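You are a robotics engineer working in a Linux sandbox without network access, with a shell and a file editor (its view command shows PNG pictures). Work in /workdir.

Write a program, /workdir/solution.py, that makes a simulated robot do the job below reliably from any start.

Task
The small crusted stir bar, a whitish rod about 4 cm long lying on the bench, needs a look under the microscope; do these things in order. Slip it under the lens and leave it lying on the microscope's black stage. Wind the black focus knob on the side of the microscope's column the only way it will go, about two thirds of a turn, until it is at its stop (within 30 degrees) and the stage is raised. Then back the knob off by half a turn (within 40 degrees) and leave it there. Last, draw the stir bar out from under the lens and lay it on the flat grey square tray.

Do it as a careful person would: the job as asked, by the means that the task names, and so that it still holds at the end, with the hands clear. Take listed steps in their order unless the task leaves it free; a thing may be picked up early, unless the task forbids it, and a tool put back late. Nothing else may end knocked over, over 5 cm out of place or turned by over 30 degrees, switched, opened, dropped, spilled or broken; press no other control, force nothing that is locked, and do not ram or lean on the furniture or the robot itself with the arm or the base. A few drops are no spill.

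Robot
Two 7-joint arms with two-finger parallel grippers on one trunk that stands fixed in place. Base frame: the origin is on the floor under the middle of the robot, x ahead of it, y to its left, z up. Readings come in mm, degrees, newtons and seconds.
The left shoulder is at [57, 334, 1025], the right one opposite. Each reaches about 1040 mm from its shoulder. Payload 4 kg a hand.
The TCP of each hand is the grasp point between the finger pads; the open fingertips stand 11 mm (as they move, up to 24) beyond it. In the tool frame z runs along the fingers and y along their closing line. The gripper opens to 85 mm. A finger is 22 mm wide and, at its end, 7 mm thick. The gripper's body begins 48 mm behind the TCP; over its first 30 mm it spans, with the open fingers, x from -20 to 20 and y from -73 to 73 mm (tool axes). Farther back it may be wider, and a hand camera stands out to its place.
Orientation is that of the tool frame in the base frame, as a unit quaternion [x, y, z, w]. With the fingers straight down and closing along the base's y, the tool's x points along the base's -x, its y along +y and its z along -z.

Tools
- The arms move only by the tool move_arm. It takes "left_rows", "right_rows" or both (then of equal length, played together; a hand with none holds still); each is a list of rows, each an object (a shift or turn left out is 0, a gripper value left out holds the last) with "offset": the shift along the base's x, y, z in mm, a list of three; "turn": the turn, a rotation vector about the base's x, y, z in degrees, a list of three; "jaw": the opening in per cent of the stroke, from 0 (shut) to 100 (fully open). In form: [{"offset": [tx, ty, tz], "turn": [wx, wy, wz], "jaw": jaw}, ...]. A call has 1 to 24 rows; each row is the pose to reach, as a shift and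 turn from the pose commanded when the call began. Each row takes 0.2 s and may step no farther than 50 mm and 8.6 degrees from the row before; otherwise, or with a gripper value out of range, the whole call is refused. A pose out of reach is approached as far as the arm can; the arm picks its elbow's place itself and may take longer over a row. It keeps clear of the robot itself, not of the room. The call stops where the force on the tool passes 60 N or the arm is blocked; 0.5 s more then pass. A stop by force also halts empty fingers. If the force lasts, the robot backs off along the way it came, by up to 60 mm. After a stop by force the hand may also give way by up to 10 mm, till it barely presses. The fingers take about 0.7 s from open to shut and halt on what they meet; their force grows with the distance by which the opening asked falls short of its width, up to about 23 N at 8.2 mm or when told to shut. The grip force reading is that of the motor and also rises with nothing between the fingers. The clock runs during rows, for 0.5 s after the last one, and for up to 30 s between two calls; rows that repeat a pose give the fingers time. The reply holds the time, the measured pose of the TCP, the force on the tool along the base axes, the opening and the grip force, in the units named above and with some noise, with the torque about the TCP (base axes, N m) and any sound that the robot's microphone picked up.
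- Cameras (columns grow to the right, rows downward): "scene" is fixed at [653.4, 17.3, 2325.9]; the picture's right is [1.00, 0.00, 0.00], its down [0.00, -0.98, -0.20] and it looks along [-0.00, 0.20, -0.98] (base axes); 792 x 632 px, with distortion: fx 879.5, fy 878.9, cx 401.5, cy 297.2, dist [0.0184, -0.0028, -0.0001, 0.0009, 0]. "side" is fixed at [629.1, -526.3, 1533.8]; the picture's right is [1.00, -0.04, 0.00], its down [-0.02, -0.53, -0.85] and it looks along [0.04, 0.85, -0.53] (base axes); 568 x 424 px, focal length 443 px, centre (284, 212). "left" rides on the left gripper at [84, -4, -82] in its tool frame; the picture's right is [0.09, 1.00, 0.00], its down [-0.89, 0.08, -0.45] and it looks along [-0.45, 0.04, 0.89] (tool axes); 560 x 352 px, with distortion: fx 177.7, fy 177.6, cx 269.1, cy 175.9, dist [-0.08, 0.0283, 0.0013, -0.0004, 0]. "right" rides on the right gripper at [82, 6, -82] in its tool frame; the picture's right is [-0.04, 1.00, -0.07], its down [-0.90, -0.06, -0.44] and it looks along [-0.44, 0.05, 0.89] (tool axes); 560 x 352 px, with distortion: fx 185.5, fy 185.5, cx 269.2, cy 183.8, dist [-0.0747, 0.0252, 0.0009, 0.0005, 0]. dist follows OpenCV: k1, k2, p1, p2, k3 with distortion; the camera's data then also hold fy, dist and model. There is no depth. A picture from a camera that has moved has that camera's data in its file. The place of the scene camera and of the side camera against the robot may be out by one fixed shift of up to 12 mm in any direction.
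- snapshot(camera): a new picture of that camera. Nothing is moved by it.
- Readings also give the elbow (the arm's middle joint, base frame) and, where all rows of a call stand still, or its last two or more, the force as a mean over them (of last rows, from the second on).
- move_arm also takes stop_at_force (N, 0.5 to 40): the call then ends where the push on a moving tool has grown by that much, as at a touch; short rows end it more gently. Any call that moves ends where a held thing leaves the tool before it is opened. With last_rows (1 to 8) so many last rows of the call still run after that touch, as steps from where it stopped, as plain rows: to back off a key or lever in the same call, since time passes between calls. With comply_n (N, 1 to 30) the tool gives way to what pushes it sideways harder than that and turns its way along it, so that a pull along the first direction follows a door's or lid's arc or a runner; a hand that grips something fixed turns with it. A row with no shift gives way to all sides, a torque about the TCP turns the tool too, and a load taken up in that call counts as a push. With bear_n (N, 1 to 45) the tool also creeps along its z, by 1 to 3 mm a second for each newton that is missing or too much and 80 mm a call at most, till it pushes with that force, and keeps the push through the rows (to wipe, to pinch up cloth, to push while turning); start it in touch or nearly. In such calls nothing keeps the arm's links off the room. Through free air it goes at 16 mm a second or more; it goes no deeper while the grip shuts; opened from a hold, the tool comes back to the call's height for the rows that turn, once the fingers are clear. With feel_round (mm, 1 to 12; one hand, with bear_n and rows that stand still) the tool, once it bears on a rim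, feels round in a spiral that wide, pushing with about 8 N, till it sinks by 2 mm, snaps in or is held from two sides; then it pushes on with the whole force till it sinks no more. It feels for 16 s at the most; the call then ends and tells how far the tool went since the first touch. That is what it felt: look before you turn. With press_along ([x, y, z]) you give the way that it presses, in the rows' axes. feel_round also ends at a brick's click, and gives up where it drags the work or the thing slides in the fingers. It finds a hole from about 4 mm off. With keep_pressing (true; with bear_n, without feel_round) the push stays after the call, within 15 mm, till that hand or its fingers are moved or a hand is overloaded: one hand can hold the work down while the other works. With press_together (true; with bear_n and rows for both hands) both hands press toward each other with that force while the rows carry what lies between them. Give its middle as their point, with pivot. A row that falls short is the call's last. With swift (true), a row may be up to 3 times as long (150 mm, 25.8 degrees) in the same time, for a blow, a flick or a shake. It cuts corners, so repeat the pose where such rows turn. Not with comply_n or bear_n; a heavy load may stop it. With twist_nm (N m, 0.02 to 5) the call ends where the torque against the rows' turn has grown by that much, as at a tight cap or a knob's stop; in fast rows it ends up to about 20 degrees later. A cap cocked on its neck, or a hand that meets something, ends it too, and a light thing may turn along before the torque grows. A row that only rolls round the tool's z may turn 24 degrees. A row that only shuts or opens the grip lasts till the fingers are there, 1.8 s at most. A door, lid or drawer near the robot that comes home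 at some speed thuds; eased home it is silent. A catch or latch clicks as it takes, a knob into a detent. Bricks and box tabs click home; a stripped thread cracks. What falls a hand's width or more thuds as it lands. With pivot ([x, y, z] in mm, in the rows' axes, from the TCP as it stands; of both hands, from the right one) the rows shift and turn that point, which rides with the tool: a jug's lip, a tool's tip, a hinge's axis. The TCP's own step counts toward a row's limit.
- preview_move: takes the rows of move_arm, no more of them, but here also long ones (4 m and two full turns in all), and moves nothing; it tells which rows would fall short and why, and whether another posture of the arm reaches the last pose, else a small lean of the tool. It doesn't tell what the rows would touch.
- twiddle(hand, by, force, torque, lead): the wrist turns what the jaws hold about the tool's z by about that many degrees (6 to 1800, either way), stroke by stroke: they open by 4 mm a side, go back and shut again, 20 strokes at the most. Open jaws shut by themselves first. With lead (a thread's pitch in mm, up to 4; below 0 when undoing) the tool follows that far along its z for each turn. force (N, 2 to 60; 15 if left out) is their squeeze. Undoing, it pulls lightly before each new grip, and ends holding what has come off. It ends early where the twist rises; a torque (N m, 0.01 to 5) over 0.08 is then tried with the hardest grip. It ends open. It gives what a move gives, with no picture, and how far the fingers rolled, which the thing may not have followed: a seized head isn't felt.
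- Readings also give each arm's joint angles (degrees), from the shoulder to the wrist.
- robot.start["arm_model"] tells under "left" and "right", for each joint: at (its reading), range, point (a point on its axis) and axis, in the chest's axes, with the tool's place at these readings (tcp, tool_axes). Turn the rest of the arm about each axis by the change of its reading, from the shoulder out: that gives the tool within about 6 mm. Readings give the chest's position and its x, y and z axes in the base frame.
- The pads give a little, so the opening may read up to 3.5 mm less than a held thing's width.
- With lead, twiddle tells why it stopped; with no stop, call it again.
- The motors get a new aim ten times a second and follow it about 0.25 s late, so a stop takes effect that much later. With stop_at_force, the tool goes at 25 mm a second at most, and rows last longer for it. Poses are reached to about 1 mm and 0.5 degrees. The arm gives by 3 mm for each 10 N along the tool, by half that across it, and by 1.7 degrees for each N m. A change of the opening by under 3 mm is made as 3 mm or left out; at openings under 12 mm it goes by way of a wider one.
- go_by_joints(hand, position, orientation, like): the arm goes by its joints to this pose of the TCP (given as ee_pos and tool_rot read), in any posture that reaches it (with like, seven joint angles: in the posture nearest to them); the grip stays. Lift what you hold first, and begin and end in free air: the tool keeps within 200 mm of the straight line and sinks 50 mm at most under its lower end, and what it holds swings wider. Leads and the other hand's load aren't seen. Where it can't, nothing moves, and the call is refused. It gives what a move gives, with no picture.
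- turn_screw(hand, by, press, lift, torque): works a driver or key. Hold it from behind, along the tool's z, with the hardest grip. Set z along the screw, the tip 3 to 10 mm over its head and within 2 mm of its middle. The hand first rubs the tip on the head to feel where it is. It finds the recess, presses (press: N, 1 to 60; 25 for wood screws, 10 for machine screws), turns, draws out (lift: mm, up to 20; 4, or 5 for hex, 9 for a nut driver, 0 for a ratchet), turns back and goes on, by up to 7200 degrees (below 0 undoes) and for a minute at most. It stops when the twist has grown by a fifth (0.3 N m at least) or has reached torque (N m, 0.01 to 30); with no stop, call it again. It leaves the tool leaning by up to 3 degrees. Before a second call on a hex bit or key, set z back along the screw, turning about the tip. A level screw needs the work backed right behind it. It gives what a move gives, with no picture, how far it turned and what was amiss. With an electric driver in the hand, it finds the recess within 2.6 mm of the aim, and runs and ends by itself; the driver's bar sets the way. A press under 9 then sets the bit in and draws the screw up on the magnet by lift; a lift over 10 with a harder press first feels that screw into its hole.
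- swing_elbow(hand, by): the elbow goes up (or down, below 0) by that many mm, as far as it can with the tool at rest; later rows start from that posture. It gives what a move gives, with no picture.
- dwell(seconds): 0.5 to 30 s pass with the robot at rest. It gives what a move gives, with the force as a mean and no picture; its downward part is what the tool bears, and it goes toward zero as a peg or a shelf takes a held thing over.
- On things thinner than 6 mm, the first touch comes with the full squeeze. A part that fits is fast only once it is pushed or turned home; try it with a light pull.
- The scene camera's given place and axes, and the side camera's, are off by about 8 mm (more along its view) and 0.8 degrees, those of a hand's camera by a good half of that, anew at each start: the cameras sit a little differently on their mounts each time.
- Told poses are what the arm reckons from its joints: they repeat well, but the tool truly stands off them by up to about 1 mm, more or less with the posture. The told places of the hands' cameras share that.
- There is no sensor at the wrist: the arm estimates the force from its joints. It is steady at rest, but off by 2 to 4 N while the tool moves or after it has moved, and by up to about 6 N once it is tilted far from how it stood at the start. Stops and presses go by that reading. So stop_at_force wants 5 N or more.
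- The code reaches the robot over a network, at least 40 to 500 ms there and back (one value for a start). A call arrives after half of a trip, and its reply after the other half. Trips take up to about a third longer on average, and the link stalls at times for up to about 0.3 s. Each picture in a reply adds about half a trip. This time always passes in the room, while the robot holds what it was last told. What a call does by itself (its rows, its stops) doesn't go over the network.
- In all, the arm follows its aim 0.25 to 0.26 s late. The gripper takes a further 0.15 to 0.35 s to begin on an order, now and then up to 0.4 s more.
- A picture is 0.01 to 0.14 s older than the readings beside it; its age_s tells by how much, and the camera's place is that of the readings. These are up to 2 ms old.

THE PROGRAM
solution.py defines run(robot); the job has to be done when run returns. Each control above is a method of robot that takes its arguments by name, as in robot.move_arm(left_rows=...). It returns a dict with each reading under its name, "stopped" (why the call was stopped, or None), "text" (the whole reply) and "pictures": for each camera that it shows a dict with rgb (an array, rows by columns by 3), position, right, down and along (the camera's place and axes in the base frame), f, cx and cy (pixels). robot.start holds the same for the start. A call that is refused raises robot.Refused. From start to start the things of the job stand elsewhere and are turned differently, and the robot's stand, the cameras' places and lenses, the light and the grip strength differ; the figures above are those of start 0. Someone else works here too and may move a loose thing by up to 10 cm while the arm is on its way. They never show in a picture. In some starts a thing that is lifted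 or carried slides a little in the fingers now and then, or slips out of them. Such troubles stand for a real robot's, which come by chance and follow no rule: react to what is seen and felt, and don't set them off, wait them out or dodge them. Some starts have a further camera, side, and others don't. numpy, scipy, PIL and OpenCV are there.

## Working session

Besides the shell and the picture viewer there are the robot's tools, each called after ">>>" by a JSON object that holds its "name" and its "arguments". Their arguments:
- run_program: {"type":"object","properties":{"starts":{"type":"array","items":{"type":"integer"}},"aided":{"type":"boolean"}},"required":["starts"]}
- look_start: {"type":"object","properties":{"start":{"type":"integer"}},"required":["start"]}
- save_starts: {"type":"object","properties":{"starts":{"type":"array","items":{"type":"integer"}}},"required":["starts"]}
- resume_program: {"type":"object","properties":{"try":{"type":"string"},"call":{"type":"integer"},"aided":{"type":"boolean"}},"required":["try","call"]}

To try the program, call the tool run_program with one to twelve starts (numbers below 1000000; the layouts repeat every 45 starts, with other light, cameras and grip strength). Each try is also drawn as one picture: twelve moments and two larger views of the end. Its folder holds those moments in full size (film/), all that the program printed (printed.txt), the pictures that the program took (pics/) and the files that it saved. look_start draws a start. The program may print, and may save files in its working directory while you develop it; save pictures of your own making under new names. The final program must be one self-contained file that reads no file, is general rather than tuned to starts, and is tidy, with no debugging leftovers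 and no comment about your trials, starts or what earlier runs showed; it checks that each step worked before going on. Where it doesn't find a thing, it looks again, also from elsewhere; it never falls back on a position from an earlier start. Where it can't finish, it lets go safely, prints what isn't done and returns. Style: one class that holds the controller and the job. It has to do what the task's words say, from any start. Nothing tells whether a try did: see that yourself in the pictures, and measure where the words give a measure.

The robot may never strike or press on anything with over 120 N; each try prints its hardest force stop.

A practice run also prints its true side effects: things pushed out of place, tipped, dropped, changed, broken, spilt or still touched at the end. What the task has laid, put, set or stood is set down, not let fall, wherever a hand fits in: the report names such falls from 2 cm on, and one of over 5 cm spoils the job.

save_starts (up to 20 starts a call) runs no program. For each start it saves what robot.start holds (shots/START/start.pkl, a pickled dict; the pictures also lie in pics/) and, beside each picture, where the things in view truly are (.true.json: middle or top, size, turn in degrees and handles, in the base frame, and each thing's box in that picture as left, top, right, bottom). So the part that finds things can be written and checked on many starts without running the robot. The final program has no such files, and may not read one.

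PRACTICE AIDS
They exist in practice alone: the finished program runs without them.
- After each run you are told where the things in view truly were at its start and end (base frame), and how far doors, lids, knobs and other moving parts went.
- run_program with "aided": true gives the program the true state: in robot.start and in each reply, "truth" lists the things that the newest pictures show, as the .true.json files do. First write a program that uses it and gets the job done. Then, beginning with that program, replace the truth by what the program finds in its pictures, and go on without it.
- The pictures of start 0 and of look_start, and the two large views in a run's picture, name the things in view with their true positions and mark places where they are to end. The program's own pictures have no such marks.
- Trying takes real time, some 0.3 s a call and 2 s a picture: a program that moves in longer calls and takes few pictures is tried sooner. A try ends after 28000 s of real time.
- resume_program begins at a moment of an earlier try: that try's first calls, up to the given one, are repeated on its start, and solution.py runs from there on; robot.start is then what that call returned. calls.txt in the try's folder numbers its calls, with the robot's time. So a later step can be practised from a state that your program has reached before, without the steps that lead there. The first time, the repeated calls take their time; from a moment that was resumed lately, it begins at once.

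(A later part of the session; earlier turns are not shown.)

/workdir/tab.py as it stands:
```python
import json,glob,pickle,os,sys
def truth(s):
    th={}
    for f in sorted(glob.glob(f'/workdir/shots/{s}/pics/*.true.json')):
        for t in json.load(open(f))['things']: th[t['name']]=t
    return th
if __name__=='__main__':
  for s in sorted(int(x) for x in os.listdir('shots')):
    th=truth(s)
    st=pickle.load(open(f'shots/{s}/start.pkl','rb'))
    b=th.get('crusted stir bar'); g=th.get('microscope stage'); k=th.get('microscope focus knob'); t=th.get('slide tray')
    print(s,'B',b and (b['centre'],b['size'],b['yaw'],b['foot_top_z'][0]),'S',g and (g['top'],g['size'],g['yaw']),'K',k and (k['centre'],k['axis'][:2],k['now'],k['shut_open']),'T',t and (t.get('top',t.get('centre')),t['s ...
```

```bash
cd /workdir && mkdir -p my && cat > mont.py <<'E'
import cv2,numpy as np,sys
def mont(files,out,cols=3,w=660,labels=None):
    ims=[]
    for i,f in enumerate(files):
        im=cv2.imread(f) if isinstance(f,str) else f
        s=w/im.shape[1]
        im=cv2.resize(im,None,fx=s,fy=s,interpolation=cv2.INTER_AREA if s<1 else cv2.INTER_CUBIC)
        cv2.putText(im,str(labels[i]) if labels else str(i),(5,20),0,0.7,(0,255,255),2)
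        ims.append(im)
    h=max(i.shape[0] for i in ims)
    rows=(len(ims)+cols-1)//cols
    M=np.zeros((rows*h,cols*w,3),np.uint8)
    for i,im in enumerate(ims):
        M[i//cols*h:i//cols*h+im.shape[0],i%cols*w:i%cols*w+min(w,im.shape[1])]=im[:,:w]
    cv2.imwrite(out,M)
E
python3 -c "
from mont import mont
L=list(range(1,13))
mont([f'shots/{s}/pics/000_scene.png' for s in L],'my/m1.png',4,500,L)
mont([f'shots/{s}/pics/000_side.png' for s in L],'my/m2.png',4,500,L)
import pickle,numpy as np
np.set_printoptions(precision=2,suppress=True)
for s in range(0,60):
    st=pickle.load(open(f'shots/{s}/start.pkl','rb'))
    P=st['pictures']
    print(s,*[(c,P[c]['position'].round().astype(int).tolist(),P[c]['along'].round(2).tolist(),P[c]['rgb'].shape[:2],int(P[c]['f'])) for c in ('scene','side')],P['right']['rgb'].shape[:2],P['right']['f'],P['left']['f'],np.round(st['left_ee_pos']),np.round(st['right_ee_pos']))
" | sed 's/, /,/g'
```

```text
0 ('scene',[653,17,2326],[-0.0,0.2,-0.98],(632,792),879) ('side',[629,-526,1534],[0.04,0.85,-0.53],(424,568),443) (352,560) 185.5 177.7 [ 274.  607. 1208.] [ 360. -110. 1168.]
1 ('scene',[748,-164,2314],[-0.16,0.2,-0.97],(632,792),654) ('side',[578,-917,1760],[0.05,0.8,-0.6],(424,568),582) (352,560) 161.4 191.9 [ 318.  567. 1175.] [ 404. -220. 1168.]
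2 ('scene',[757,-27,2003],[-0.15,0.09,-0.99],(632,792),463) ('side',[329,-481,1717],[0.45,0.5,-0.74],(424,568),566) (352,560) 178.4 189.9 [ 334.  546. 1183.] [ 347. -146. 1208.]
3 ('scene',[300,223,1941],[0.43,-0.22,-0.88],(632,792),764) ('side',[109,-479,1517],[0.67,0.52,-0.54],(424,568),544) (352,560) 183.4 164.4 [ 328.  556. 1161.] [ 343. -155. 1182.]
4 ('scene',[692,-80,2323],[-0.01,0.25,-0.97],(632,792),853) ('side',[820,-968,2243],[-0.1,0.71,-0.7],(424,568),582) (352,560) 186.5 190.2 [ 278.  599. 1163.] [ 357. -117. 1159.]
5 ('scene',[638,-104,1967],[0.02,0.28,-0.96],(632,792),613) ('side',[475,-778,1933],[0.16,0.67,-0.72],(424,568),582) (352,560) 179.6 157.6 [ 320.  564. 1183.] [ 349. -140. 1179.]
6 ('scene',[497,-220,1889],[0.01,-0.26,-0.97],(632,792),525) ('side',[14,-633,1718],[0.62,0.15,-0.77],(424,568),576) (352,560) 156.8 177.8 [ 375.  -28. 1134.] [ 429. -458. 1134.]
7 ('scene',[345,212,2006],[0.25,-0.54,-0.8],(632,792),853) ('side',[-92,-887,2059],[0.47,0.49,-0.73],(424,568),582) (352,560) 155.7 250.3 [ 398.  418. 1143.] [ 269. -373. 1234.]
8 ('scene',[307,196,1839],[0.44,-0.13,-0.89],(632,792),682) ('side',[17,565,1456],[0.68,-0.53,-0.51],(424,568),485) (352,560) 183.6 263.3 [ 337.  167. 1181.] [ 369.  -71. 1162.]
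9 ('scene',[819,-6,1851],[-0.18,0.05,-0.98],(632,792),590) ('side',[714,-592,1506],[-0.04,0.83,-0.55],(424,568),518) (352,560) 186.3 167.6 [ 413.  202. 1136.] [ 430. -162. 1137.]
10 ('scene',[364,138,1821],[0.43,-0.15,-0.89],(632,792),659) ('side',[741,-488,1723],[-0.09,0.63,-0.77],(424,568),538) (352,560) 167.8 184.3 [ 337.  167. 1212.] [ 413. -202. 1148.]
11 ('scene',[314,349,1849],[0.33,-0.17,-0.93],(632,792),459) ('side',[670,-473,1606],[-0.0,0.76,-0.65],(424,568),512) (352,560) 166.5 207.4 [ 325.  189. 1226.] [ 374.  -40. 1132.]
12 ('scene',[308,148,1957],[0.41,-0.08,-0.91],(632,792),670) ('side',[654,-523,1713],[0.04,0.71,-0.7],(424,568),461) (352,560) 172.2 181.7 [ 306.  579. 1157.] [ 356. -123. 1210.]
13 ('scene',[551,-596,1889],[-0.1,0.21,-0.97],(632,792),532) ('side',[-333,-1006,1678],[0.71,0.47,-0.52],(424,568),582) (352,560) 169.6 190.7 [ 457.  -54. 1151.] [ 412. -496. 1151.]
14 ('scene',[403,222,1905],[0.34,-0.11,-0.93],(632,792),572) ('side',[704,-509,1696],[-0.04,0.7,-0.72],(424,568),437) (352,560) 178.4 188.0 [ 409.  210. 1149.] [ 347. -146. 1197.]
15 ('scene',[762,61,1858],[-0.17,-0.07,-0.98],(632,792),586) ('side',[182,-845,1699],[0.38,0.77,-0.52],(424,568),582) (352,560) 228.9 158.8 [ 329.  183. 1213.] [ 353. -130. 1185.]
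16 ('scene',[890,64,1824],[-0.32,0.03,-0.95],(632,792),619) ('side',[312,-610,1909],[0.33,0.59,-0.73],(424,568),582) (352,560) 175.7 175.8 [ 348.  143. 1216.] [ 433. -153. 1136.]
17 ('scene',[956,-29,1838],[-0.34,0.06,-0.94],(632,792),564) ('side',[591,-952,1683],[0.08,0.83,-0.55],(424,568),582) (352,560) 190.6 155.1 [ 352.  134. 1206.] [ 358. -115. 1191.]
18 ('scene',[905,36,1848],[-0.31,0.01,-0.95],(632,792),635) ('side',[666,-523,1657],[0.05,0.7,-0.72],(424,568),582) (352,560) 193.1 176.4 [ 413.  201. 1137.] [ 437. -142. 1137.]
19 ('scene',[279,214,1954],[0.41,-0.13,-0.9],(632,792),723) ('side',[586,-612,1599],[0.23,0.76,-0.61],(424,568),582) (352,560) 175.8 185.2 [ 304.  581. 1195.] [ 419. -188. 1133.]
20 ('scene',[841,2,1856],[-0.22,0.07,-0.97],(632,792),643) ('side',[748,-696,1884],[-0.09,0.7,-0.71],(424,568),582) (352,560) 180.2 161.2 [ 406.  216. 1134.] [ 369.  -73. 1171.]
21 ('scene',[731,2,1867],[-0.07,0.1,-0.99],(632,792),605) ('side',[848,-542,1543],[-0.21,0.78,-0.58],(424,568),518) (352,560) 153.0 175.1 [ 338.  165. 1225.] [ 439. -137. 1142.]
22 ('scene',[884,-16,1880],[-0.28,0.0,-0.96],(632,792),666) ('side',[601,-626,1624],[0.07,0.73,-0.68],(424,568),484) (352,560) 161.6 166.0 [ 426.  173. 1135.] [ 425. -176. 1135.]
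23 ('scene',[746,185,2249],[-0.11,-0.15,-0.98],(632,792),862) ('side',[697,-577,1566],[-0.08,0.77,-0.63],(424,568),463) (352,560) 200.6 178.2 [ 399.  229. 1139.] [ 348. -144. 1195.]
24 ('scene',[470,-34,1863],[0.21,0.06,-0.98],(632,792),552) ('side',[761,-628,1510],[-0.18,0.84,-0.52],(424,568),499) (352,560) 231.7 176.6 [ 316.  204. 1221.] [ 351. -136. 1223.]
25 ('scene',[707,211,1941],[-0.05,0.0,-1.0],(632,792),578) ('side',[518,-365,1704],[0.28,0.61,-0.74],(424,568),582) (352,560) 180.9 165.8 [ 378.  261. 1167.] [ 373.  -53. 1160.]
26 ('scene',[902,-124,1845],[-0.29,0.08,-0.95],(632,792),529) ('side',[623,-620,1615],[0.08,0.72,-0.69],(424,568),475) (352,560) 181.3 170.0 [ 357.  117. 1203.] [ 390. -244. 1178.]
27 ('scene',[325,-181,1861],[0.37,0.25,-0.89],(632,792),699) ('side',[557,-715,1562],[0.1,0.82,-0.56],(424,568),470) (352,560) 179.5 170.8 [ 365.   91. 1185.] [ 323. -192. 1231.]
28 ('scene',[342,95,1817],[0.35,-0.1,-0.93],(632,792),535) ('side',[431,-769,1893],[0.17,0.7,-0.7],(424,568),582) (352,560) 184.9 225.4 [ 420.  188. 1133.] [ 357. -119. 1216.]
29 ('scene',[574,-111,1850],[0.09,0.29,-0.95],(632,792),658) ('side',[41,523,1537],[0.69,-0.42,-0.59],(424,568),474) (352,560) 157.6 191.7 [ 330.  181. 1189.] [ 355. -124. 1160.]
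30 ('scene',[343,130,1829],[0.47,-0.08,-0.88],(632,792),782) ('side',[904,-570,1505],[-0.33,0.75,-0.58],(424,568),491) (352,560) 182.2 216.6 [ 345.  150. 1217.] [ 351. -133. 1186.]
31 ('scene',[823,-39,1896],[-0.17,0.01,-0.99],(632,792),578) ('side',[339,-924,1773],[0.28,0.76,-0.59],(424,568),582) (352,560) 145.6 169.6 [ 418.  192. 1149.] [ 409. -209. 1150.]
32 ('scene',[568,-123,1871],[0.14,0.18,-0.97],(632,792),755) ('side',[341,-747,1892],[0.33,0.65,-0.69],(424,568),582) (352,560) 185.6 227.0 [ 426.  174. 1142.] [ 354. -126. 1163.]
33 ('scene',[314,-164,1815],[0.25,-0.31,-0.92],(632,792),576) ('side',[216,-916,1604],[0.42,0.61,-0.68],(424,568),582) (352,560) 157.8 206.4 [ 373.  -44. 1139.] [ 331. -432. 1212.]
34 ('scene',[433,-4,1822],[0.29,-0.06,-0.96],(632,792),555) ('side',[895,-708,1442],[-0.3,0.82,-0.48],(424,568),574) (352,560) 174.7 228.9 [ 368.   74. 1142.] [ 409. -210. 1143.]
35 ('scene',[686,-209,1878],[-0.02,0.33,-0.94],(632,792),745) ('side',[-54,-1106,1889],[0.46,0.72,-0.52],(424,568),582) (352,560) 179.8 151.0 [ 414.  201. 1150.] [ 350. -138. 1205.]
36 ('scene',[800,163,1886],[-0.25,-0.14,-0.96],(632,792),682) ('side',[448,-398,1684],[0.29,0.61,-0.73],(424,568),523) (352,560) 271.6 153.9 [ 313.  210. 1239.] [ 356. -121. 1198.]
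37 ('scene',[865,65,2190],[-0.2,-0.11,-0.97],(632,792),862) ('side',[947,-560,1539],[-0.37,0.68,-0.64],(424,568),492) (352,560) 200.8 216.8 [ 425.  176. 1132.] [ 344. -153. 1202.]
38 ('scene',[554,-209,1868],[0.09,0.29,-0.95],(632,792),674) ('side',[187,489,1570],[0.5,-0.59,-0.63],(424,568),463) (352,560) 171.7 199.9 [ 335.  172. 1178.] [ 407. -214. 1135.]
39 ('scene',[554,-152,1852],[0.23,0.27,-0.93],(632,792),849) ('side',[847,-830,1777],[-0.18,0.77,-0.62],(424,568),582) (352,560) 242.1 148.1 [ 342.  157. 1207.] [ 355. -123. 1167.]
40 ('scene',[285,-89,1814],[0.4,0.05,-0.91],(632,792),591) ('side',[645,-576,1694],[-0.0,0.61,-0.79],(424,568),508) (352,560) 167.0 189.2 [ 369.   71. 1135.] [ 339. -164. 1180.]
41 ('scene',[804,75,1885],[-0.12,0.05,-0.99],(632,792),541) ('side',[976,-449,1590],[-0.37,0.63,-0.68],(424,568),484) (352,560) 265.5 151.2 [ 412.  205. 1142.] [ 364.  -97. 1176.]
42 ('scene',[791,-16,1877],[-0.14,0.14,-0.98],(632,792),570) ('side',[871,-570,1482],[-0.28,0.79,-0.54],(424,568),439) (352,560) 185.3 164.7 [ 337.  169. 1178.] [ 352. -132. 1202.]
43 ('scene',[640,-42,2242],[0.01,0.08,-1.0],(632,792),879) ('side',[579,-907,1755],[0.06,0.8,-0.6],(424,568),582) (352,560) 171.0 187.7 [ 329.  182. 1227.] [ 339. -164. 1198.]
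44 ('scene',[916,8,1876],[-0.3,-0.06,-0.95],(632,792),579) ('side',[599,-489,1743],[0.12,0.6,-0.79],(424,568),447) (352,560) 174.3 185.9 [ 417.  194. 1150.] [ 351. -136. 1220.]
45 ('scene',[378,157,1953],[0.25,0.14,-0.96],(632,792),587) ('side',[796,-517,1522],[-0.2,0.81,-0.55],(424,568),423) (352,560) 185.9 169.7 [ 274.  606. 1140.] [ 360. -112. 1201.]
46 ('scene',[288,15,1845],[0.4,0.0,-0.92],(632,792),591) ('side',[637,-532,1699],[0.03,0.66,-0.75],(424,568),530) (352,560) 191.3 158.7 [ 413.  202. 1145.] [ 358. -118. 1144.]
47 ('scene',[297,242,1948],[0.42,-0.27,-0.87],(632,792),736) ('side',[638,-606,1663],[0.09,0.74,-0.66],(424,568),532) (352,560) 177.2 158.9 [ 334.  547. 1180.] [ 415. -197. 1162.]
48 ('scene',[725,-232,1838],[-0.06,0.26,-0.96],(632,792),765) ('side',[60,835,1609],[0.52,-0.73,-0.45],(424,568),582) (352,560) 167.7 161.2 [ 352.  133. 1182.] [ 350. -138. 1172.]
49 ('scene',[385,272,1847],[0.43,-0.16,-0.89],(632,792),662) ('side',[936,-527,1530],[-0.32,0.74,-0.59],(424,568),454) (352,560) 194.0 180.6 [ 337.  167. 1216.] [ 363.  -99. 1213.]
50 ('scene',[258,126,1928],[0.38,0.09,-0.92],(632,792),583) ('side',[464,-936,1709],[0.17,0.81,-0.57],(424,568),582) (352,560) 163.1 191.3 [ 320.  564. 1166.] [ 350. -139. 1200.]
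51 ('scene',[267,-204,1838],[0.33,-0.27,-0.9],(632,792),628) ('side',[12,-962,1468],[0.62,0.57,-0.53],(424,568),512) (352,560) 177.0 176.0 [ 372.  -57. 1134.] [ 330. -432. 1180.]
52 ('scene',[650,-580,1841],[-0.04,0.21,-0.98],(632,792),700) ('side',[60,-745,1543],[0.66,0.47,-0.58],(424,568),525) (352,560) 183.6 191.0 [ 460.   -9. 1144.] [ 375. -439. 1193.]
53 ('scene',[836,55,1858],[-0.26,0.03,-0.96],(632,792),543) ('side',[701,-517,1598],[-0.06,0.76,-0.64],(424,568),518) (352,560) 182.2 202.8 [ 323.  193. 1236.] [ 367.  -82. 1135.]
54 ('scene',[364,57,1836],[0.34,0.06,-0.94],(632,792),541) ('side',[618,-594,1482],[0.05,0.86,-0.5],(424,568),479) (352,560) 235.5 162.6 [ 415.  198. 1137.] [ 364.  -94. 1163.]
55 ('scene',[373,-143,1817],[0.38,0.24,-0.9],(632,792),730) ('side',[853,-501,1646],[-0.27,0.64,-0.72],(424,568),484) (352,560) 168.6 189.8 [ 329.  182. 1195.] [ 346. -147. 1208.]
56 ('scene',[690,277,2258],[-0.06,-0.08,-0.99],(632,792),888) ('side',[613,-478,1604],[0.05,0.76,-0.64],(424,568),484) (352,560) 176.8 160.8 [ 417.  350. 1167.] [ 370.  -71. 1132.]
57 ('scene',[457,175,2003],[0.2,0.04,-0.98],(632,792),639) ('side',[346,-432,1731],[0.49,0.46,-0.74],(424,568),565) (352,560) 178.8 160.6 [ 306.  578. 1161.] [ 360. -112. 1173.]
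58 ('scene',[329,-135,1871],[0.24,-0.38,-0.89],(632,792),686) ('side',[13,-917,1521],[0.6,0.57,-0.56],(424,568),536) (352,560) 213.8 191.4 [ 369.  -74. 1151.] [ 379. -433. 1178.]
59 ('scene',[400,195,1906],[0.35,-0.08,-0.93],(632,792),606) ('side',[847,-553,1611],[-0.22,0.72,-0.66],(424,568),435) (352,560) 172.4 159.9 [ 333.  176. 1230.] [ 348. -142. 1220.]
```

View /workdir/my/m1.png

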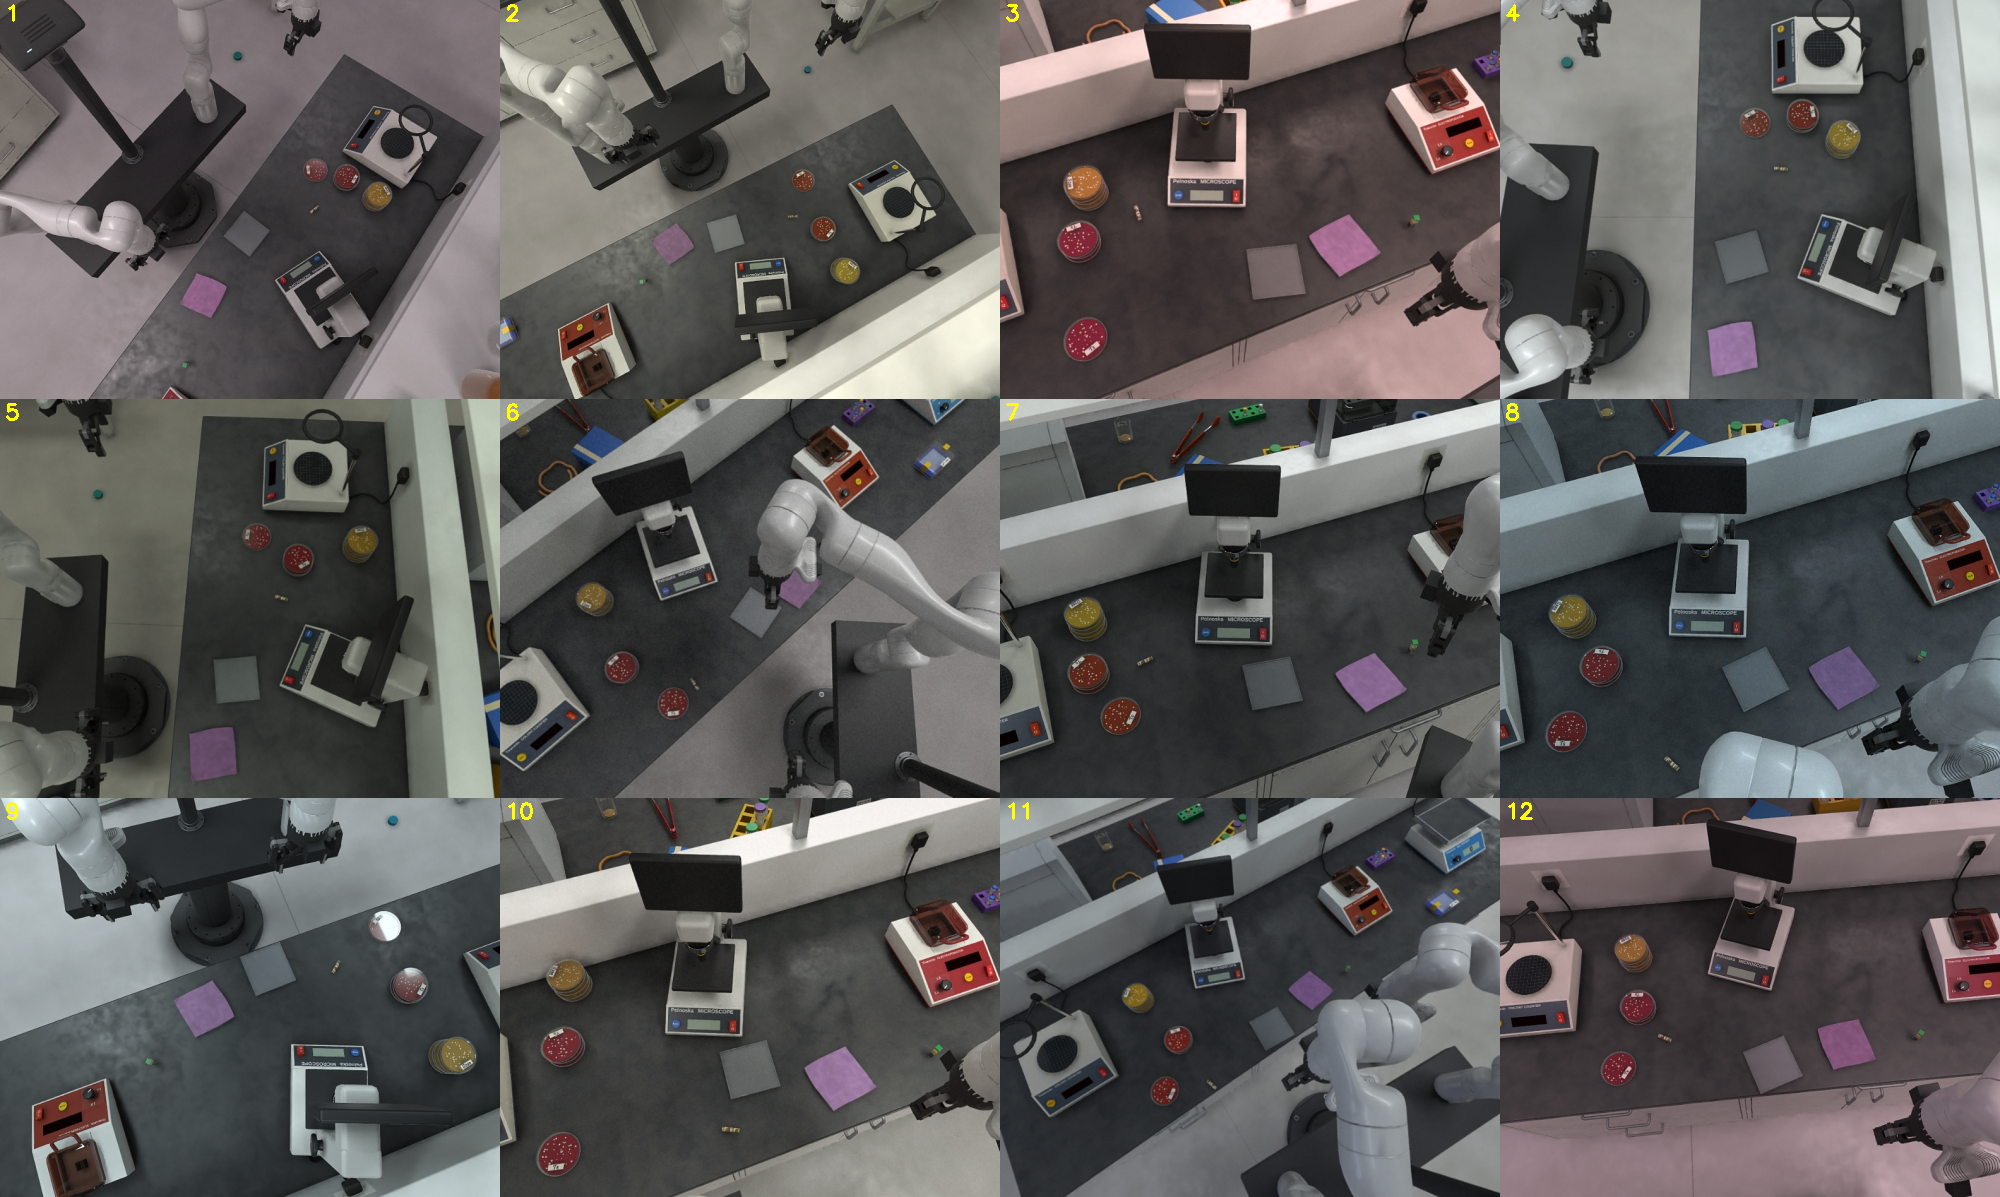

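View /workdir/my/m2.png

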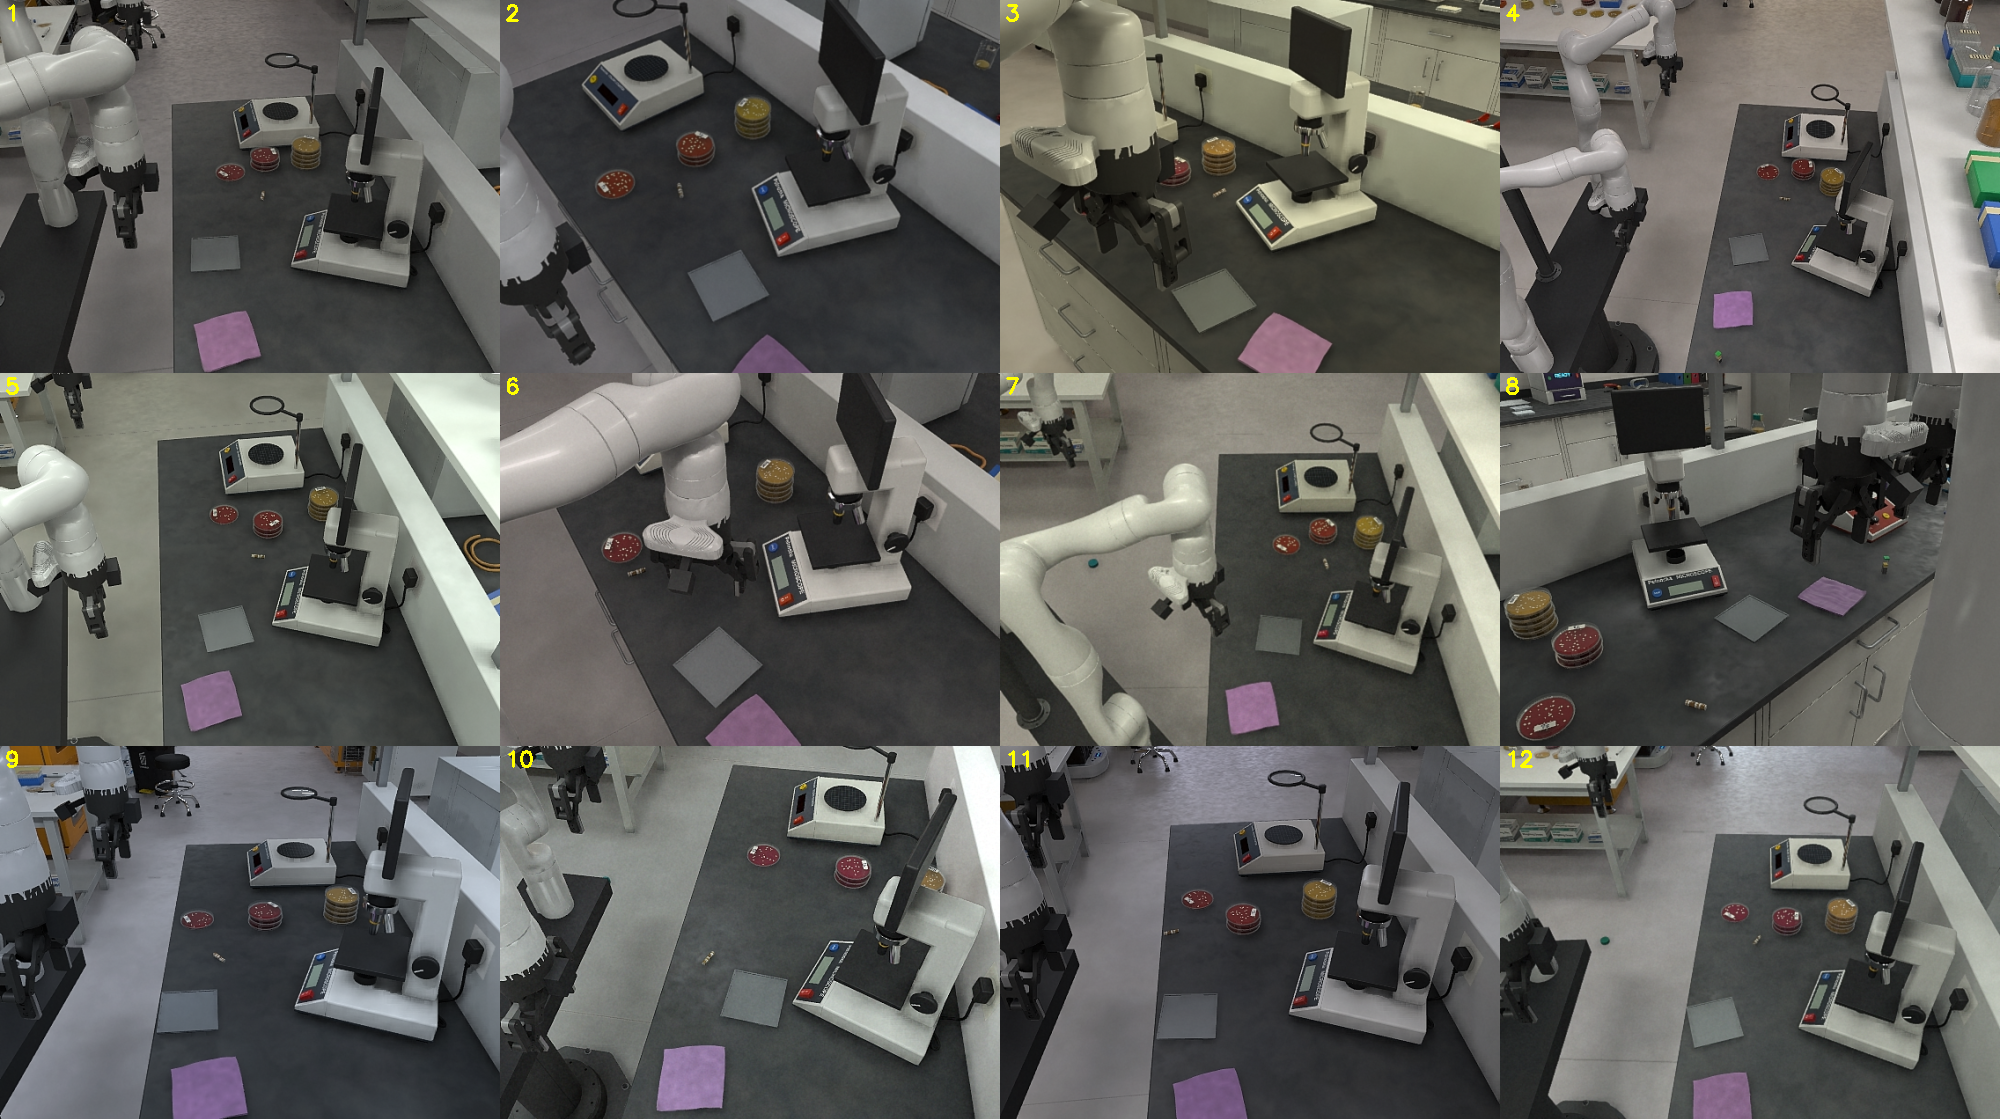

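```bash
cd /workdir && cat > geo.py <<'E'
import numpy as np,cv2,pickle,json
from tab import truth
def load(s): return pickle.load(open(f'/workdir/shots/{s}/start.pkl','rb'))
def proj(c,P):
    P=np.asarray(P,float); d=P-np.array(c['position'])
    x=d@np.array(c['right']);y=d@np.array(c['down']);z=d@np.array(c['along'])
    x=x/z;y=y/z
    if 'dist' in c:
        k1,k2,p1,p2,k3=c['dist'];r=x*x+y*y;g=1+k1*r+k2*r*r+k3*r**3
        x,y=x*g+2*p1*x*y+p2*(r+2*x*x),y*g+p1*(r+2*y*y)+2*p2*x*y
    return np.stack([c['cx']+c['f']*x,c['cy']+c.get('fy',c['f'])*y],-1)
def ray(c,uv):
    uv=np.asarray(uv,float)
    xd=(uv[...,0]-c['cx'])/c['f'];yd=(uv[...,1]-c['cy'])/c.get('fy',c['f'])
    x,y=xd.copy(),yd.copy()
    if 'dist' in c:
        k1,k2,p1,p2,k3=c['dist']
        for _ in range(30):
            r=x*x+y*y;g=1+k1*r+k2*r*r+k3*r**3
            x,y=(xd-2*p1*x*y-p2*(r+2*x*x))/g,(yd-p1*(r+2*y*y)-2*p2*x*y)/g
    d=x[...,None]*np.array(c['right'])+y[...,None]*np.array(c['down'])+np.array(c['along'])
    return d/np.linalg.norm(d,axis=-1,keepdims=True)
E
python3 -c "
from geo import *
from mont import mont
ims=[];L=[]
for s,cam in [(9,'side'),(24,'side'),(34,'side'),(3,'side'),(8,'side'),(48,'side'),(30,'scene'),(39,'scene')]:
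    st=load(s);c=st['pictures'][cam];t=truth(s)
    u=proj(c,np.array(t['microscope stage']['top'])+[0,0,40]).astype(int)
    im=cv2.copyMakeBorder(c['rgb'][...,::-1],200,200,200,200,0)
    im=im[u[1]+200-130:u[1]+200+130,u[0]+200-110:u[0]+200+110]
    im=(255*(im/255.)**0.7).astype(np.uint8)
    ims.append(im.copy());L.append(s)
mont(ims,'my/m3.png',4,500,L)
"
```

```text
(no output)
```

View /workdir/my/m3.png

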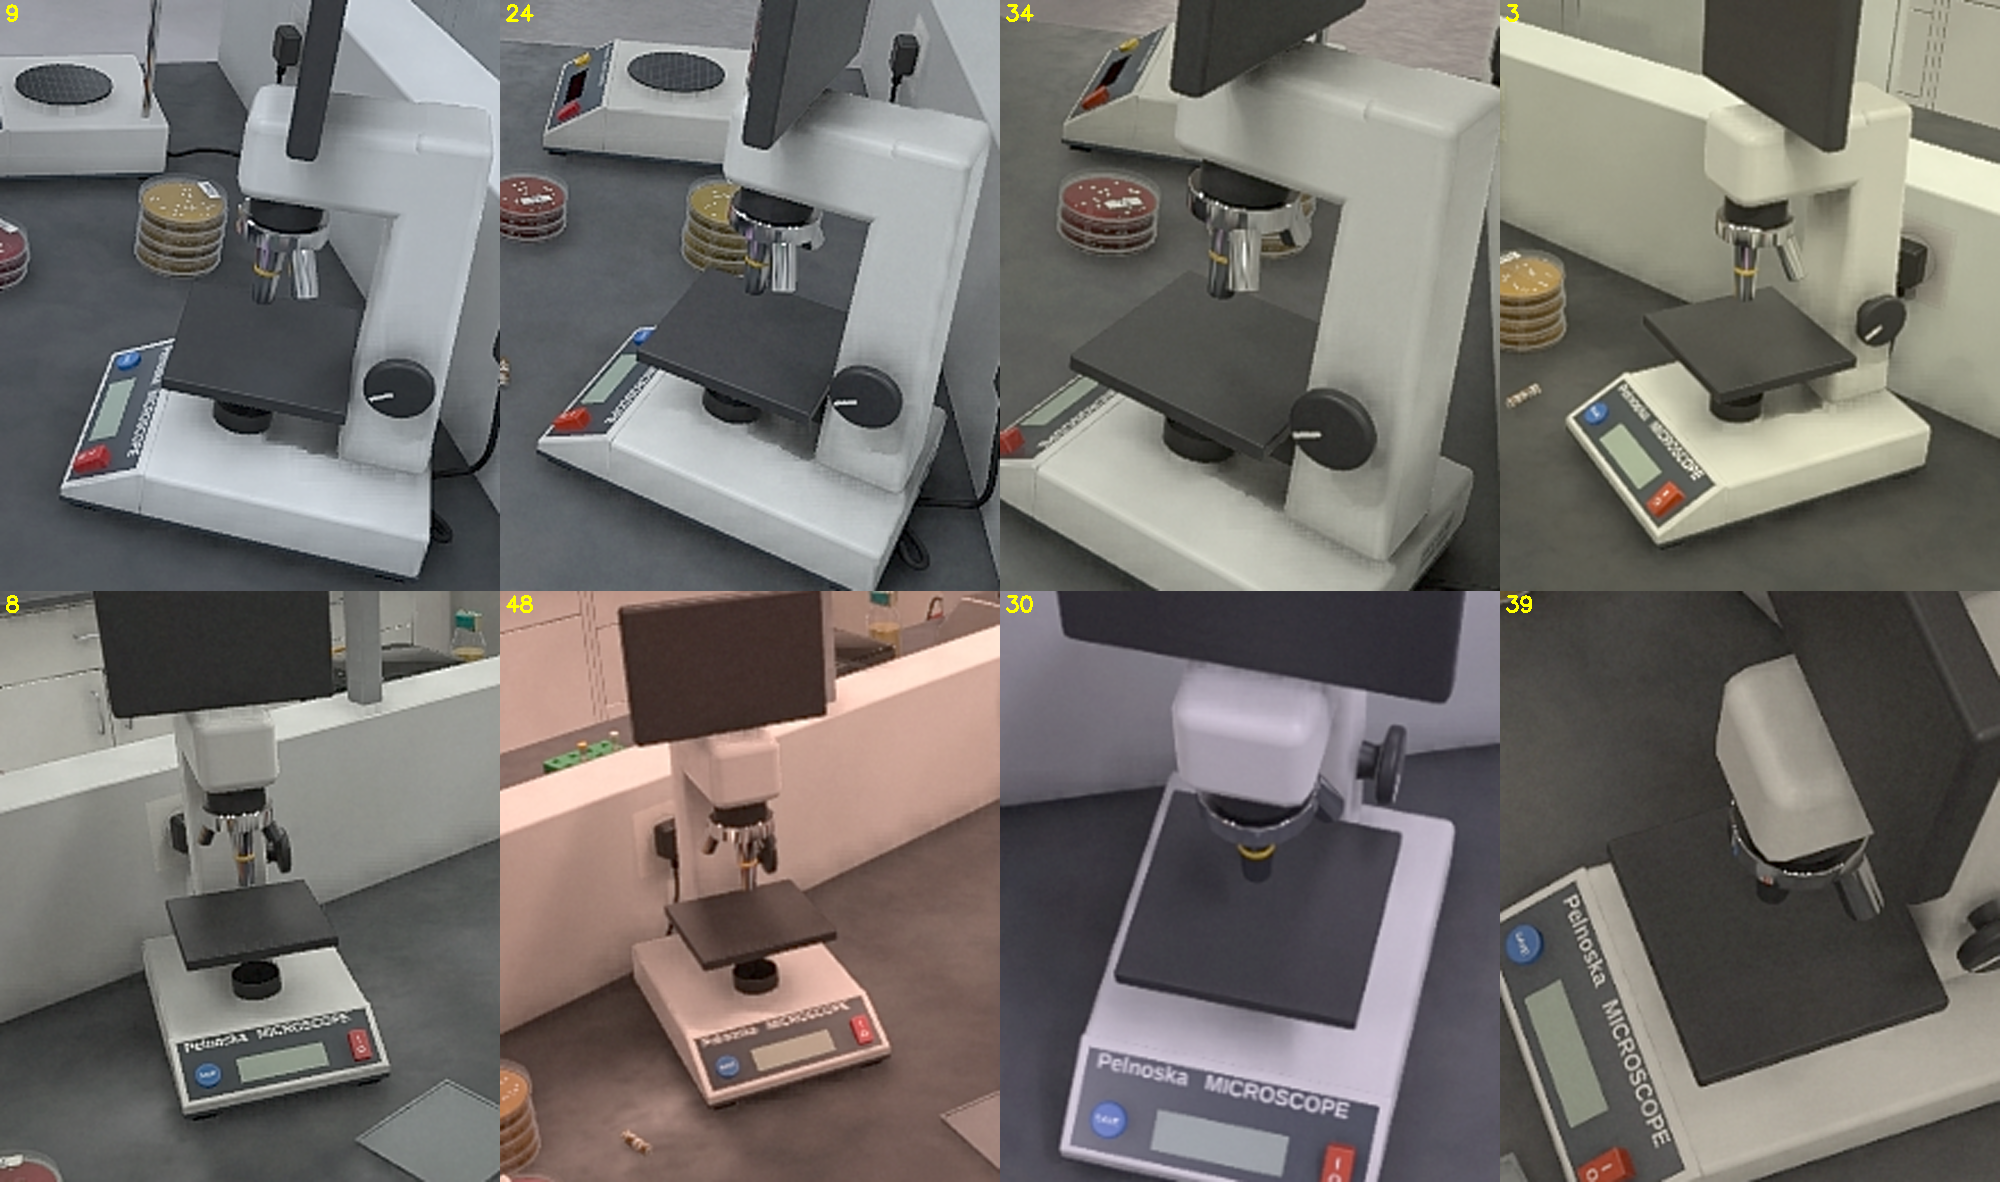

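```bash
cd /workdir && cat > a1.py <<'E'
from geo import *
import collections
np.set_printoptions(precision=1,suppress=True)
acc=collections.defaultdict(list); ex={}
for s in range(60):
    t=truth(s);g=t['microscope stage'];k=t['microscope focus knob']
    a=np.radians(g['yaw']); a2=np.arctan2(-k['axis'][1],-k['axis'][0]); a=(a+2*a2)/3
    R=np.array([[np.cos(a),-np.sin(a),0],[np.sin(a),np.cos(a),0],[0,0,1]])
    for n,v in t.items():
        ex[n]=v
        for key in('centre','pivot','handles'):
            if key in v: acc[n,key].append((np.array(v[key]).reshape(-1,3)[0]-g['top'])@R)
    if s<45:
        st=load(s)
        K=np.array(k['centre']); o=[]
        for h,sh in(('L',[60,330,1025]),('R',[60,-330,1025])):
            d=K-sh; dm=d@R; ds=(np.array(g['top'])-sh)@R; db=np.array(t['crusted stir bar']['centre'])-sh
            o.append(f"{h}: knob {np.linalg.norm(d):.0f} th {np.degrees(np.arctan2(dm[1],-dm[0])):.0f} stage {np.linalg.norm(ds):.0f} az {np.degrees(np.arctan2(-ds[0],ds[1])):.0f} bar {np.linalg.norm(db):.0f}")
        print(s,*o,st['chest position'])
for k,v in acc.items(): print(k,len(v),np.mean(v,0),np.std(v,0))
for n,v in ex.items():
    if 'microscope' in n: print(v)
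E
python3 a1.py
```

```text
0 L: knob 967 th 88 stage 868 az 5 bar 764 R: knob 1033 th 50 stage 994 az 46 bar 1016 [0.1, -0.1, 1024.8]
1 L: knob 976 th 97 stage 868 az -4 bar 638 R: knob 921 th 56 stage 872 az 41 bar 856 [0.1, 0.1, 1024.8]
2 L: knob 1040 th 91 stage 938 az 2 bar 701 R: knob 942 th 53 stage 899 az 44 bar 871 [-0.1, -0.0, 1024.8]
3 L: knob 1021 th 88 stage 922 az 5 bar 838 R: knob 946 th 49 stage 910 az 48 bar 981 [-0.2, -0.1, 1024.8]
4 L: knob 1010 th 87 stage 912 az 6 bar 707 R: knob 1036 th 50 stage 997 az 46 bar 1003 [0.2, -0.2, 1024.9]
5 L: knob 975 th 87 stage 876 az 6 bar 714 R: knob 913 th 47 stage 881 az 51 bar 907 [-0.1, -0.1, 1024.8]
6 L: knob 1247 th 81 stage 1156 az 12 bar 810 R: knob 761 th 55 stage 715 az 43 bar 601 [-0.0, 0.0, 1024.8]
7 L: knob 1159 th 80 stage 1070 az 14 bar 1001 R: knob 726 th 48 stage 695 az 51 bar 815 [0.0, 0.1, 1024.8]
8 L: knob 933 th 89 stage 832 az 4 bar 460 R: knob 967 th 49 stage 931 az 48 bar 793 [-0.0, -0.1, 1024.8]
9 L: knob 964 th 89 stage 865 az 5 bar 557 R: knob 1021 th 50 stage 982 az 46 bar 832 [0.1, 0.0, 1024.7]
10 L: knob 973 th 89 stage 874 az 5 bar 549 R: knob 965 th 49 stage 929 az 48 bar 689 [0.1, 0.0, 1024.8]
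11 L: knob 939 th 87 stage 842 az 7 bar 443 R: knob 1016 th 48 stage 983 az 49 bar 863 [-0.0, 0.1, 1024.7]
12 L: knob 1042 th 85 stage 946 az 9 bar 689 R: knob 1007 th 47 stage 974 az 49 bar 950 [0.0, -0.1, 1024.9]
13 L: knob 1195 th 79 stage 1106 az 14 bar 717 R: knob 706 th 52 stage 667 az 48 bar 569 [0.1, -0.1, 1024.6]
14 L: knob 1030 th 85 stage 934 az 9 bar 612 R: knob 1022 th 48 stage 988 az 49 bar 952 [-0.2, -0.1, 1024.9]
15 L: knob 972 th 85 stage 876 az 9 bar 522 R: knob 961 th 45 stage 932 az 52 bar 712 [-0.0, 0.0, 1024.8]
16 L: knob 944 th 87 stage 845 az 6 bar 661 R: knob 944 th 46 stage 913 az 50 bar 930 [0.0, -0.0, 1024.8]
17 L: knob 1030 th 90 stage 930 az 4 bar 593 R: knob 991 th 51 stage 950 az 45 bar 824 [-0.1, -0.1, 1024.8]
18 L: knob 974 th 89 stage 875 az 4 bar 655 R: knob 946 th 49 stage 909 az 48 bar 898 [-0.1, -0.1, 1025.0]
19 L: knob 989 th 89 stage 890 az 5 bar 776 R: knob 942 th 49 stage 906 az 48 bar 1042 [-0.0, -0.1, 1024.7]
20 L: knob 946 th 88 stage 848 az 6 bar 658 R: knob 960 th 47 stage 927 az 50 bar 992 [0.0, -0.1, 1024.8]
21 L: knob 963 th 90 stage 862 az 4 bar 584 R: knob 1006 th 51 stage 966 az 46 bar 826 [0.1, 0.0, 1024.8]
22 L: knob 1004 th 95 stage 899 az -2 bar 563 R: knob 920 th 55 stage 871 az 41 bar 823 [-0.1, -0.1, 1024.8]
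23 L: knob 970 th 87 stage 873 az 7 bar 607 R: knob 940 th 47 stage 909 az 50 bar 911 [0.0, 0.1, 1024.9]
24 L: knob 938 th 86 stage 841 az 8 bar 658 R: knob 956 th 45 stage 927 az 52 bar 821 [0.0, 0.1, 1024.7]
25 L: knob 912 th 91 stage 811 az 3 bar 609 R: knob 969 th 50 stage 931 az 47 bar 1066 [0.1, -0.0, 1024.8]
26 L: knob 1043 th 89 stage 943 az 4 bar 694 R: knob 959 th 51 stage 919 az 46 bar 877 [-0.0, -0.1, 1024.7]
27 L: knob 1008 th 95 stage 903 az -2 bar 479 R: knob 948 th 55 stage 900 az 41 bar 657 [0.0, 0.0, 1025.0]
28 L: knob 971 th 87 stage 874 az 7 bar 709 R: knob 949 th 47 stage 917 az 50 bar 772 [0.1, -0.0, 1024.8]
29 L: knob 934 th 86 stage 837 az 8 bar 511 R: knob 961 th 46 stage 931 az 51 bar 892 [0.1, -0.0, 1024.8]
30 L: knob 984 th 89 stage 884 az 5 bar 728 R: knob 960 th 49 stage 923 az 48 bar 977 [-0.0, 0.1, 1024.8]
31 L: knob 1047 th 90 stage 947 az 4 bar 755 R: knob 967 th 52 stage 926 az 45 bar 896 [-0.1, -0.1, 1024.6]
32 L: knob 965 th 87 stage 867 az 7 bar 518 R: knob 916 th 46 stage 885 az 51 bar 779 [0.2, 0.0, 1024.8]
33 L: knob 1175 th 79 stage 1087 az 15 bar 922 R: knob 740 th 48 stage 708 az 51 bar 596 [-0.0, -0.1, 1024.7]
34 L: knob 987 th 92 stage 885 az 1 bar 761 R: knob 919 th 52 stage 878 az 45 bar 682 [0.0, -0.2, 1024.8]
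35 L: knob 993 th 90 stage 891 az 3 bar 619 R: knob 936 th 51 stage 897 az 46 bar 931 [-0.0, 0.0, 1024.7]
36 L: knob 940 th 90 stage 841 az 4 bar 592 R: knob 961 th 49 stage 924 az 47 bar 920 [-0.1, -0.1, 1024.6]
37 L: knob 989 th 89 stage 891 az 5 bar 679 R: knob 976 th 49 stage 941 az 47 bar 755 [-0.1, -0.1, 1024.9]
38 L: knob 974 th 88 stage 876 az 6 bar 494 R: knob 941 th 48 stage 907 az 49 bar 695 [-0.3, -0.2, 1024.7]
39 L: knob 969 th 88 stage 871 az 6 bar 495 R: knob 982 th 48 stage 948 az 49 bar 760 [-0.0, 0.1, 1024.9]
40 L: knob 1000 th 89 stage 901 az 4 bar 545 R: knob 904 th 49 stage 868 az 48 bar 638 [-0.1, 0.1, 1024.9]
41 L: knob 988 th 87 stage 892 az 7 bar 611 R: knob 1033 th 49 stage 998 az 48 bar 897 [-0.2, -0.1, 1024.8]
42 L: knob 987 th 85 stage 892 az 9 bar 505 R: knob 1012 th 47 stage 981 az 50 bar 848 [0.1, -0.1, 1024.8]
43 L: knob 992 th 89 stage 893 az 5 bar 662 R: knob 967 th 49 stage 930 az 47 bar 877 [-0.1, -0.0, 1024.8]
44 L: knob 1044 th 95 stage 938 az -3 bar 583 R: knob 1004 th 58 stage 951 az 38 bar 741 [0.2, -0.0, 1024.8]
('crusted stir bar', 'centre') 60 [ -95.8 -314.2 -125.9] [98.6 96.5  0.3]
('microscope focus knob', 'centre') 60 [ 52.5 103.1  20. ] [0.6 0.5 0. ]
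('microscope focus knob', 'pivot') 60 [ 35.9 103.1  20. ] [0.5 0.4 0. ]
('microscope focus knob', 'handles') 60 [ 56.1 103.   20. ] [0.5 0.4 0. ]
('purple lens cloth', 'centre') 55 [ 328.8 -215.6 -126.9] [0.6 0.8 0.3]
('electroporation cuvette', 'centre') 38 [ 487.5 -131.5 -105.4] [40.3 33.   0.5]
('slide tray', 'centre') 43 [ 125.5 -291.8 -127. ] [38.8 37.7  0. ]
('colony counter power switch', 'centre') 1 [-418.7 -371.   -79. ] [0. 0. 0.]
('colony counter power switch', 'pivot') 1 [-419.3 -369.1  -81. ] [0. 0. 0.]
('colony counter power switch', 'handles') 1 [-416.5 -374.5  -74. ] [0. 0. 0.]
('colony counter zero key', 'centre') 1 [-571.5 -431.3  -80. ] [0. 0. 0.]
('colony counter zero key', 'handles') 1 [-570.9 -433.2  -76. ] [0. 0. 0.]
('microscope power switch', 'centre') 9 [  71.9 -106.2  -93.6] [0.3 0.4 0.5]
('microscope power switch', 'pivot') 9 [  71.9 -104.1  -96. ] [0.4 0.3 0. ]
('microscope power switch', 'handles') 9 [  71.9 -109.7  -89. ] [0.3 0.5 0. ]
('microscope stage carriage', 'centre') 4 [ -0.2  13.8 -10.8] [0.3 0.2 0.4]
('microscope', 'centre') 4 [  0.2  10.1 100. ] [0.3 0.3 0. ]
('microscope capture key', 'centre') 3 [ -68.  -104.9  -95. ] [0.1 0.4 0. ]
('microscope capture key', 'handles') 3 [ -67.6 -106.8  -91. ] [0.1 0.4 0. ]
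('agar plate', 'centre') 21 [-205.8 -393.1 -120.7] [52.  75.2  6.6]
('electroporator voltage dial', 'centre') 2 [595.6  16.3 -71. ] [0.3 1.5 0. ]
('electroporator voltage dial', 'pivot') 2 [593.   22.3 -86. ] [0.  1.1 0. ]
('electroporator voltage dial', 'handles') 2 [595.8  14.7 -67. ] [0.3 1.3 0. ]
{'name': 'microscope stage', 'top': [958.0, 79.0, 988.0], 'size': [120.0, 100.0], 'yaw': -114.0}
{'name': 'microscope focus knob', 'centre': [1031.0, -11.0, 1008.0], 'handles': [[1029.0, -15.0, 1008.0]], 'moves': 'turns', 'axis': [0.41, 0.91, 0.0], 'pivot': [1038.0, 4.0, 1008.0], 'now': -0.0, 'shut_open': [0.0, 240.0], 'box': [472, 288, 502, 313]}
{'name': 'microscope power switch', 'centre': [571.0, -513.0, 896.0], 'handles': [[569.0, -510.0, 901.0]], 'moves': 'turns', 'axis': [0.94, 0.33, 0.0], 'pivot': [571.0, -515.0, 894.0], 'now': -10.0, 'shut_open': [-10.0, 10.0], 'box': [331, 276, 349, 288]}
{'name': 'microscope stage carriage', 'centre': [679.0, -602.0, 979.0], 'moves': 'slides', 'axis': [0.0, 0.0, 1.0], 'now': -0.0, 'shut_open': [0.0, 4.0], 'box': [371, 202, 470, 273]}
{'name': 'microscope', 'centre': [677.0, -599.0, 1090.0], 'size': [190.0, 270.0, 460.0], 'yaw': -160.0, 'tilt': 0, 'foot_top_z': [860.0, 1320.0], 'box': [324, 11, 530, 349]}
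{'name': 'microscope capture key', 'centre': [703.0, -468.0, 895.0], 'handles': [[702.0, -466.0, 899.0]], 'moves': 'slides', 'axis': [0.16, -0.45, -0.88], 'now': -0.0, 'shut_open': [0.0, 2.0], 'box': [358, 233, 370, 242]}
```

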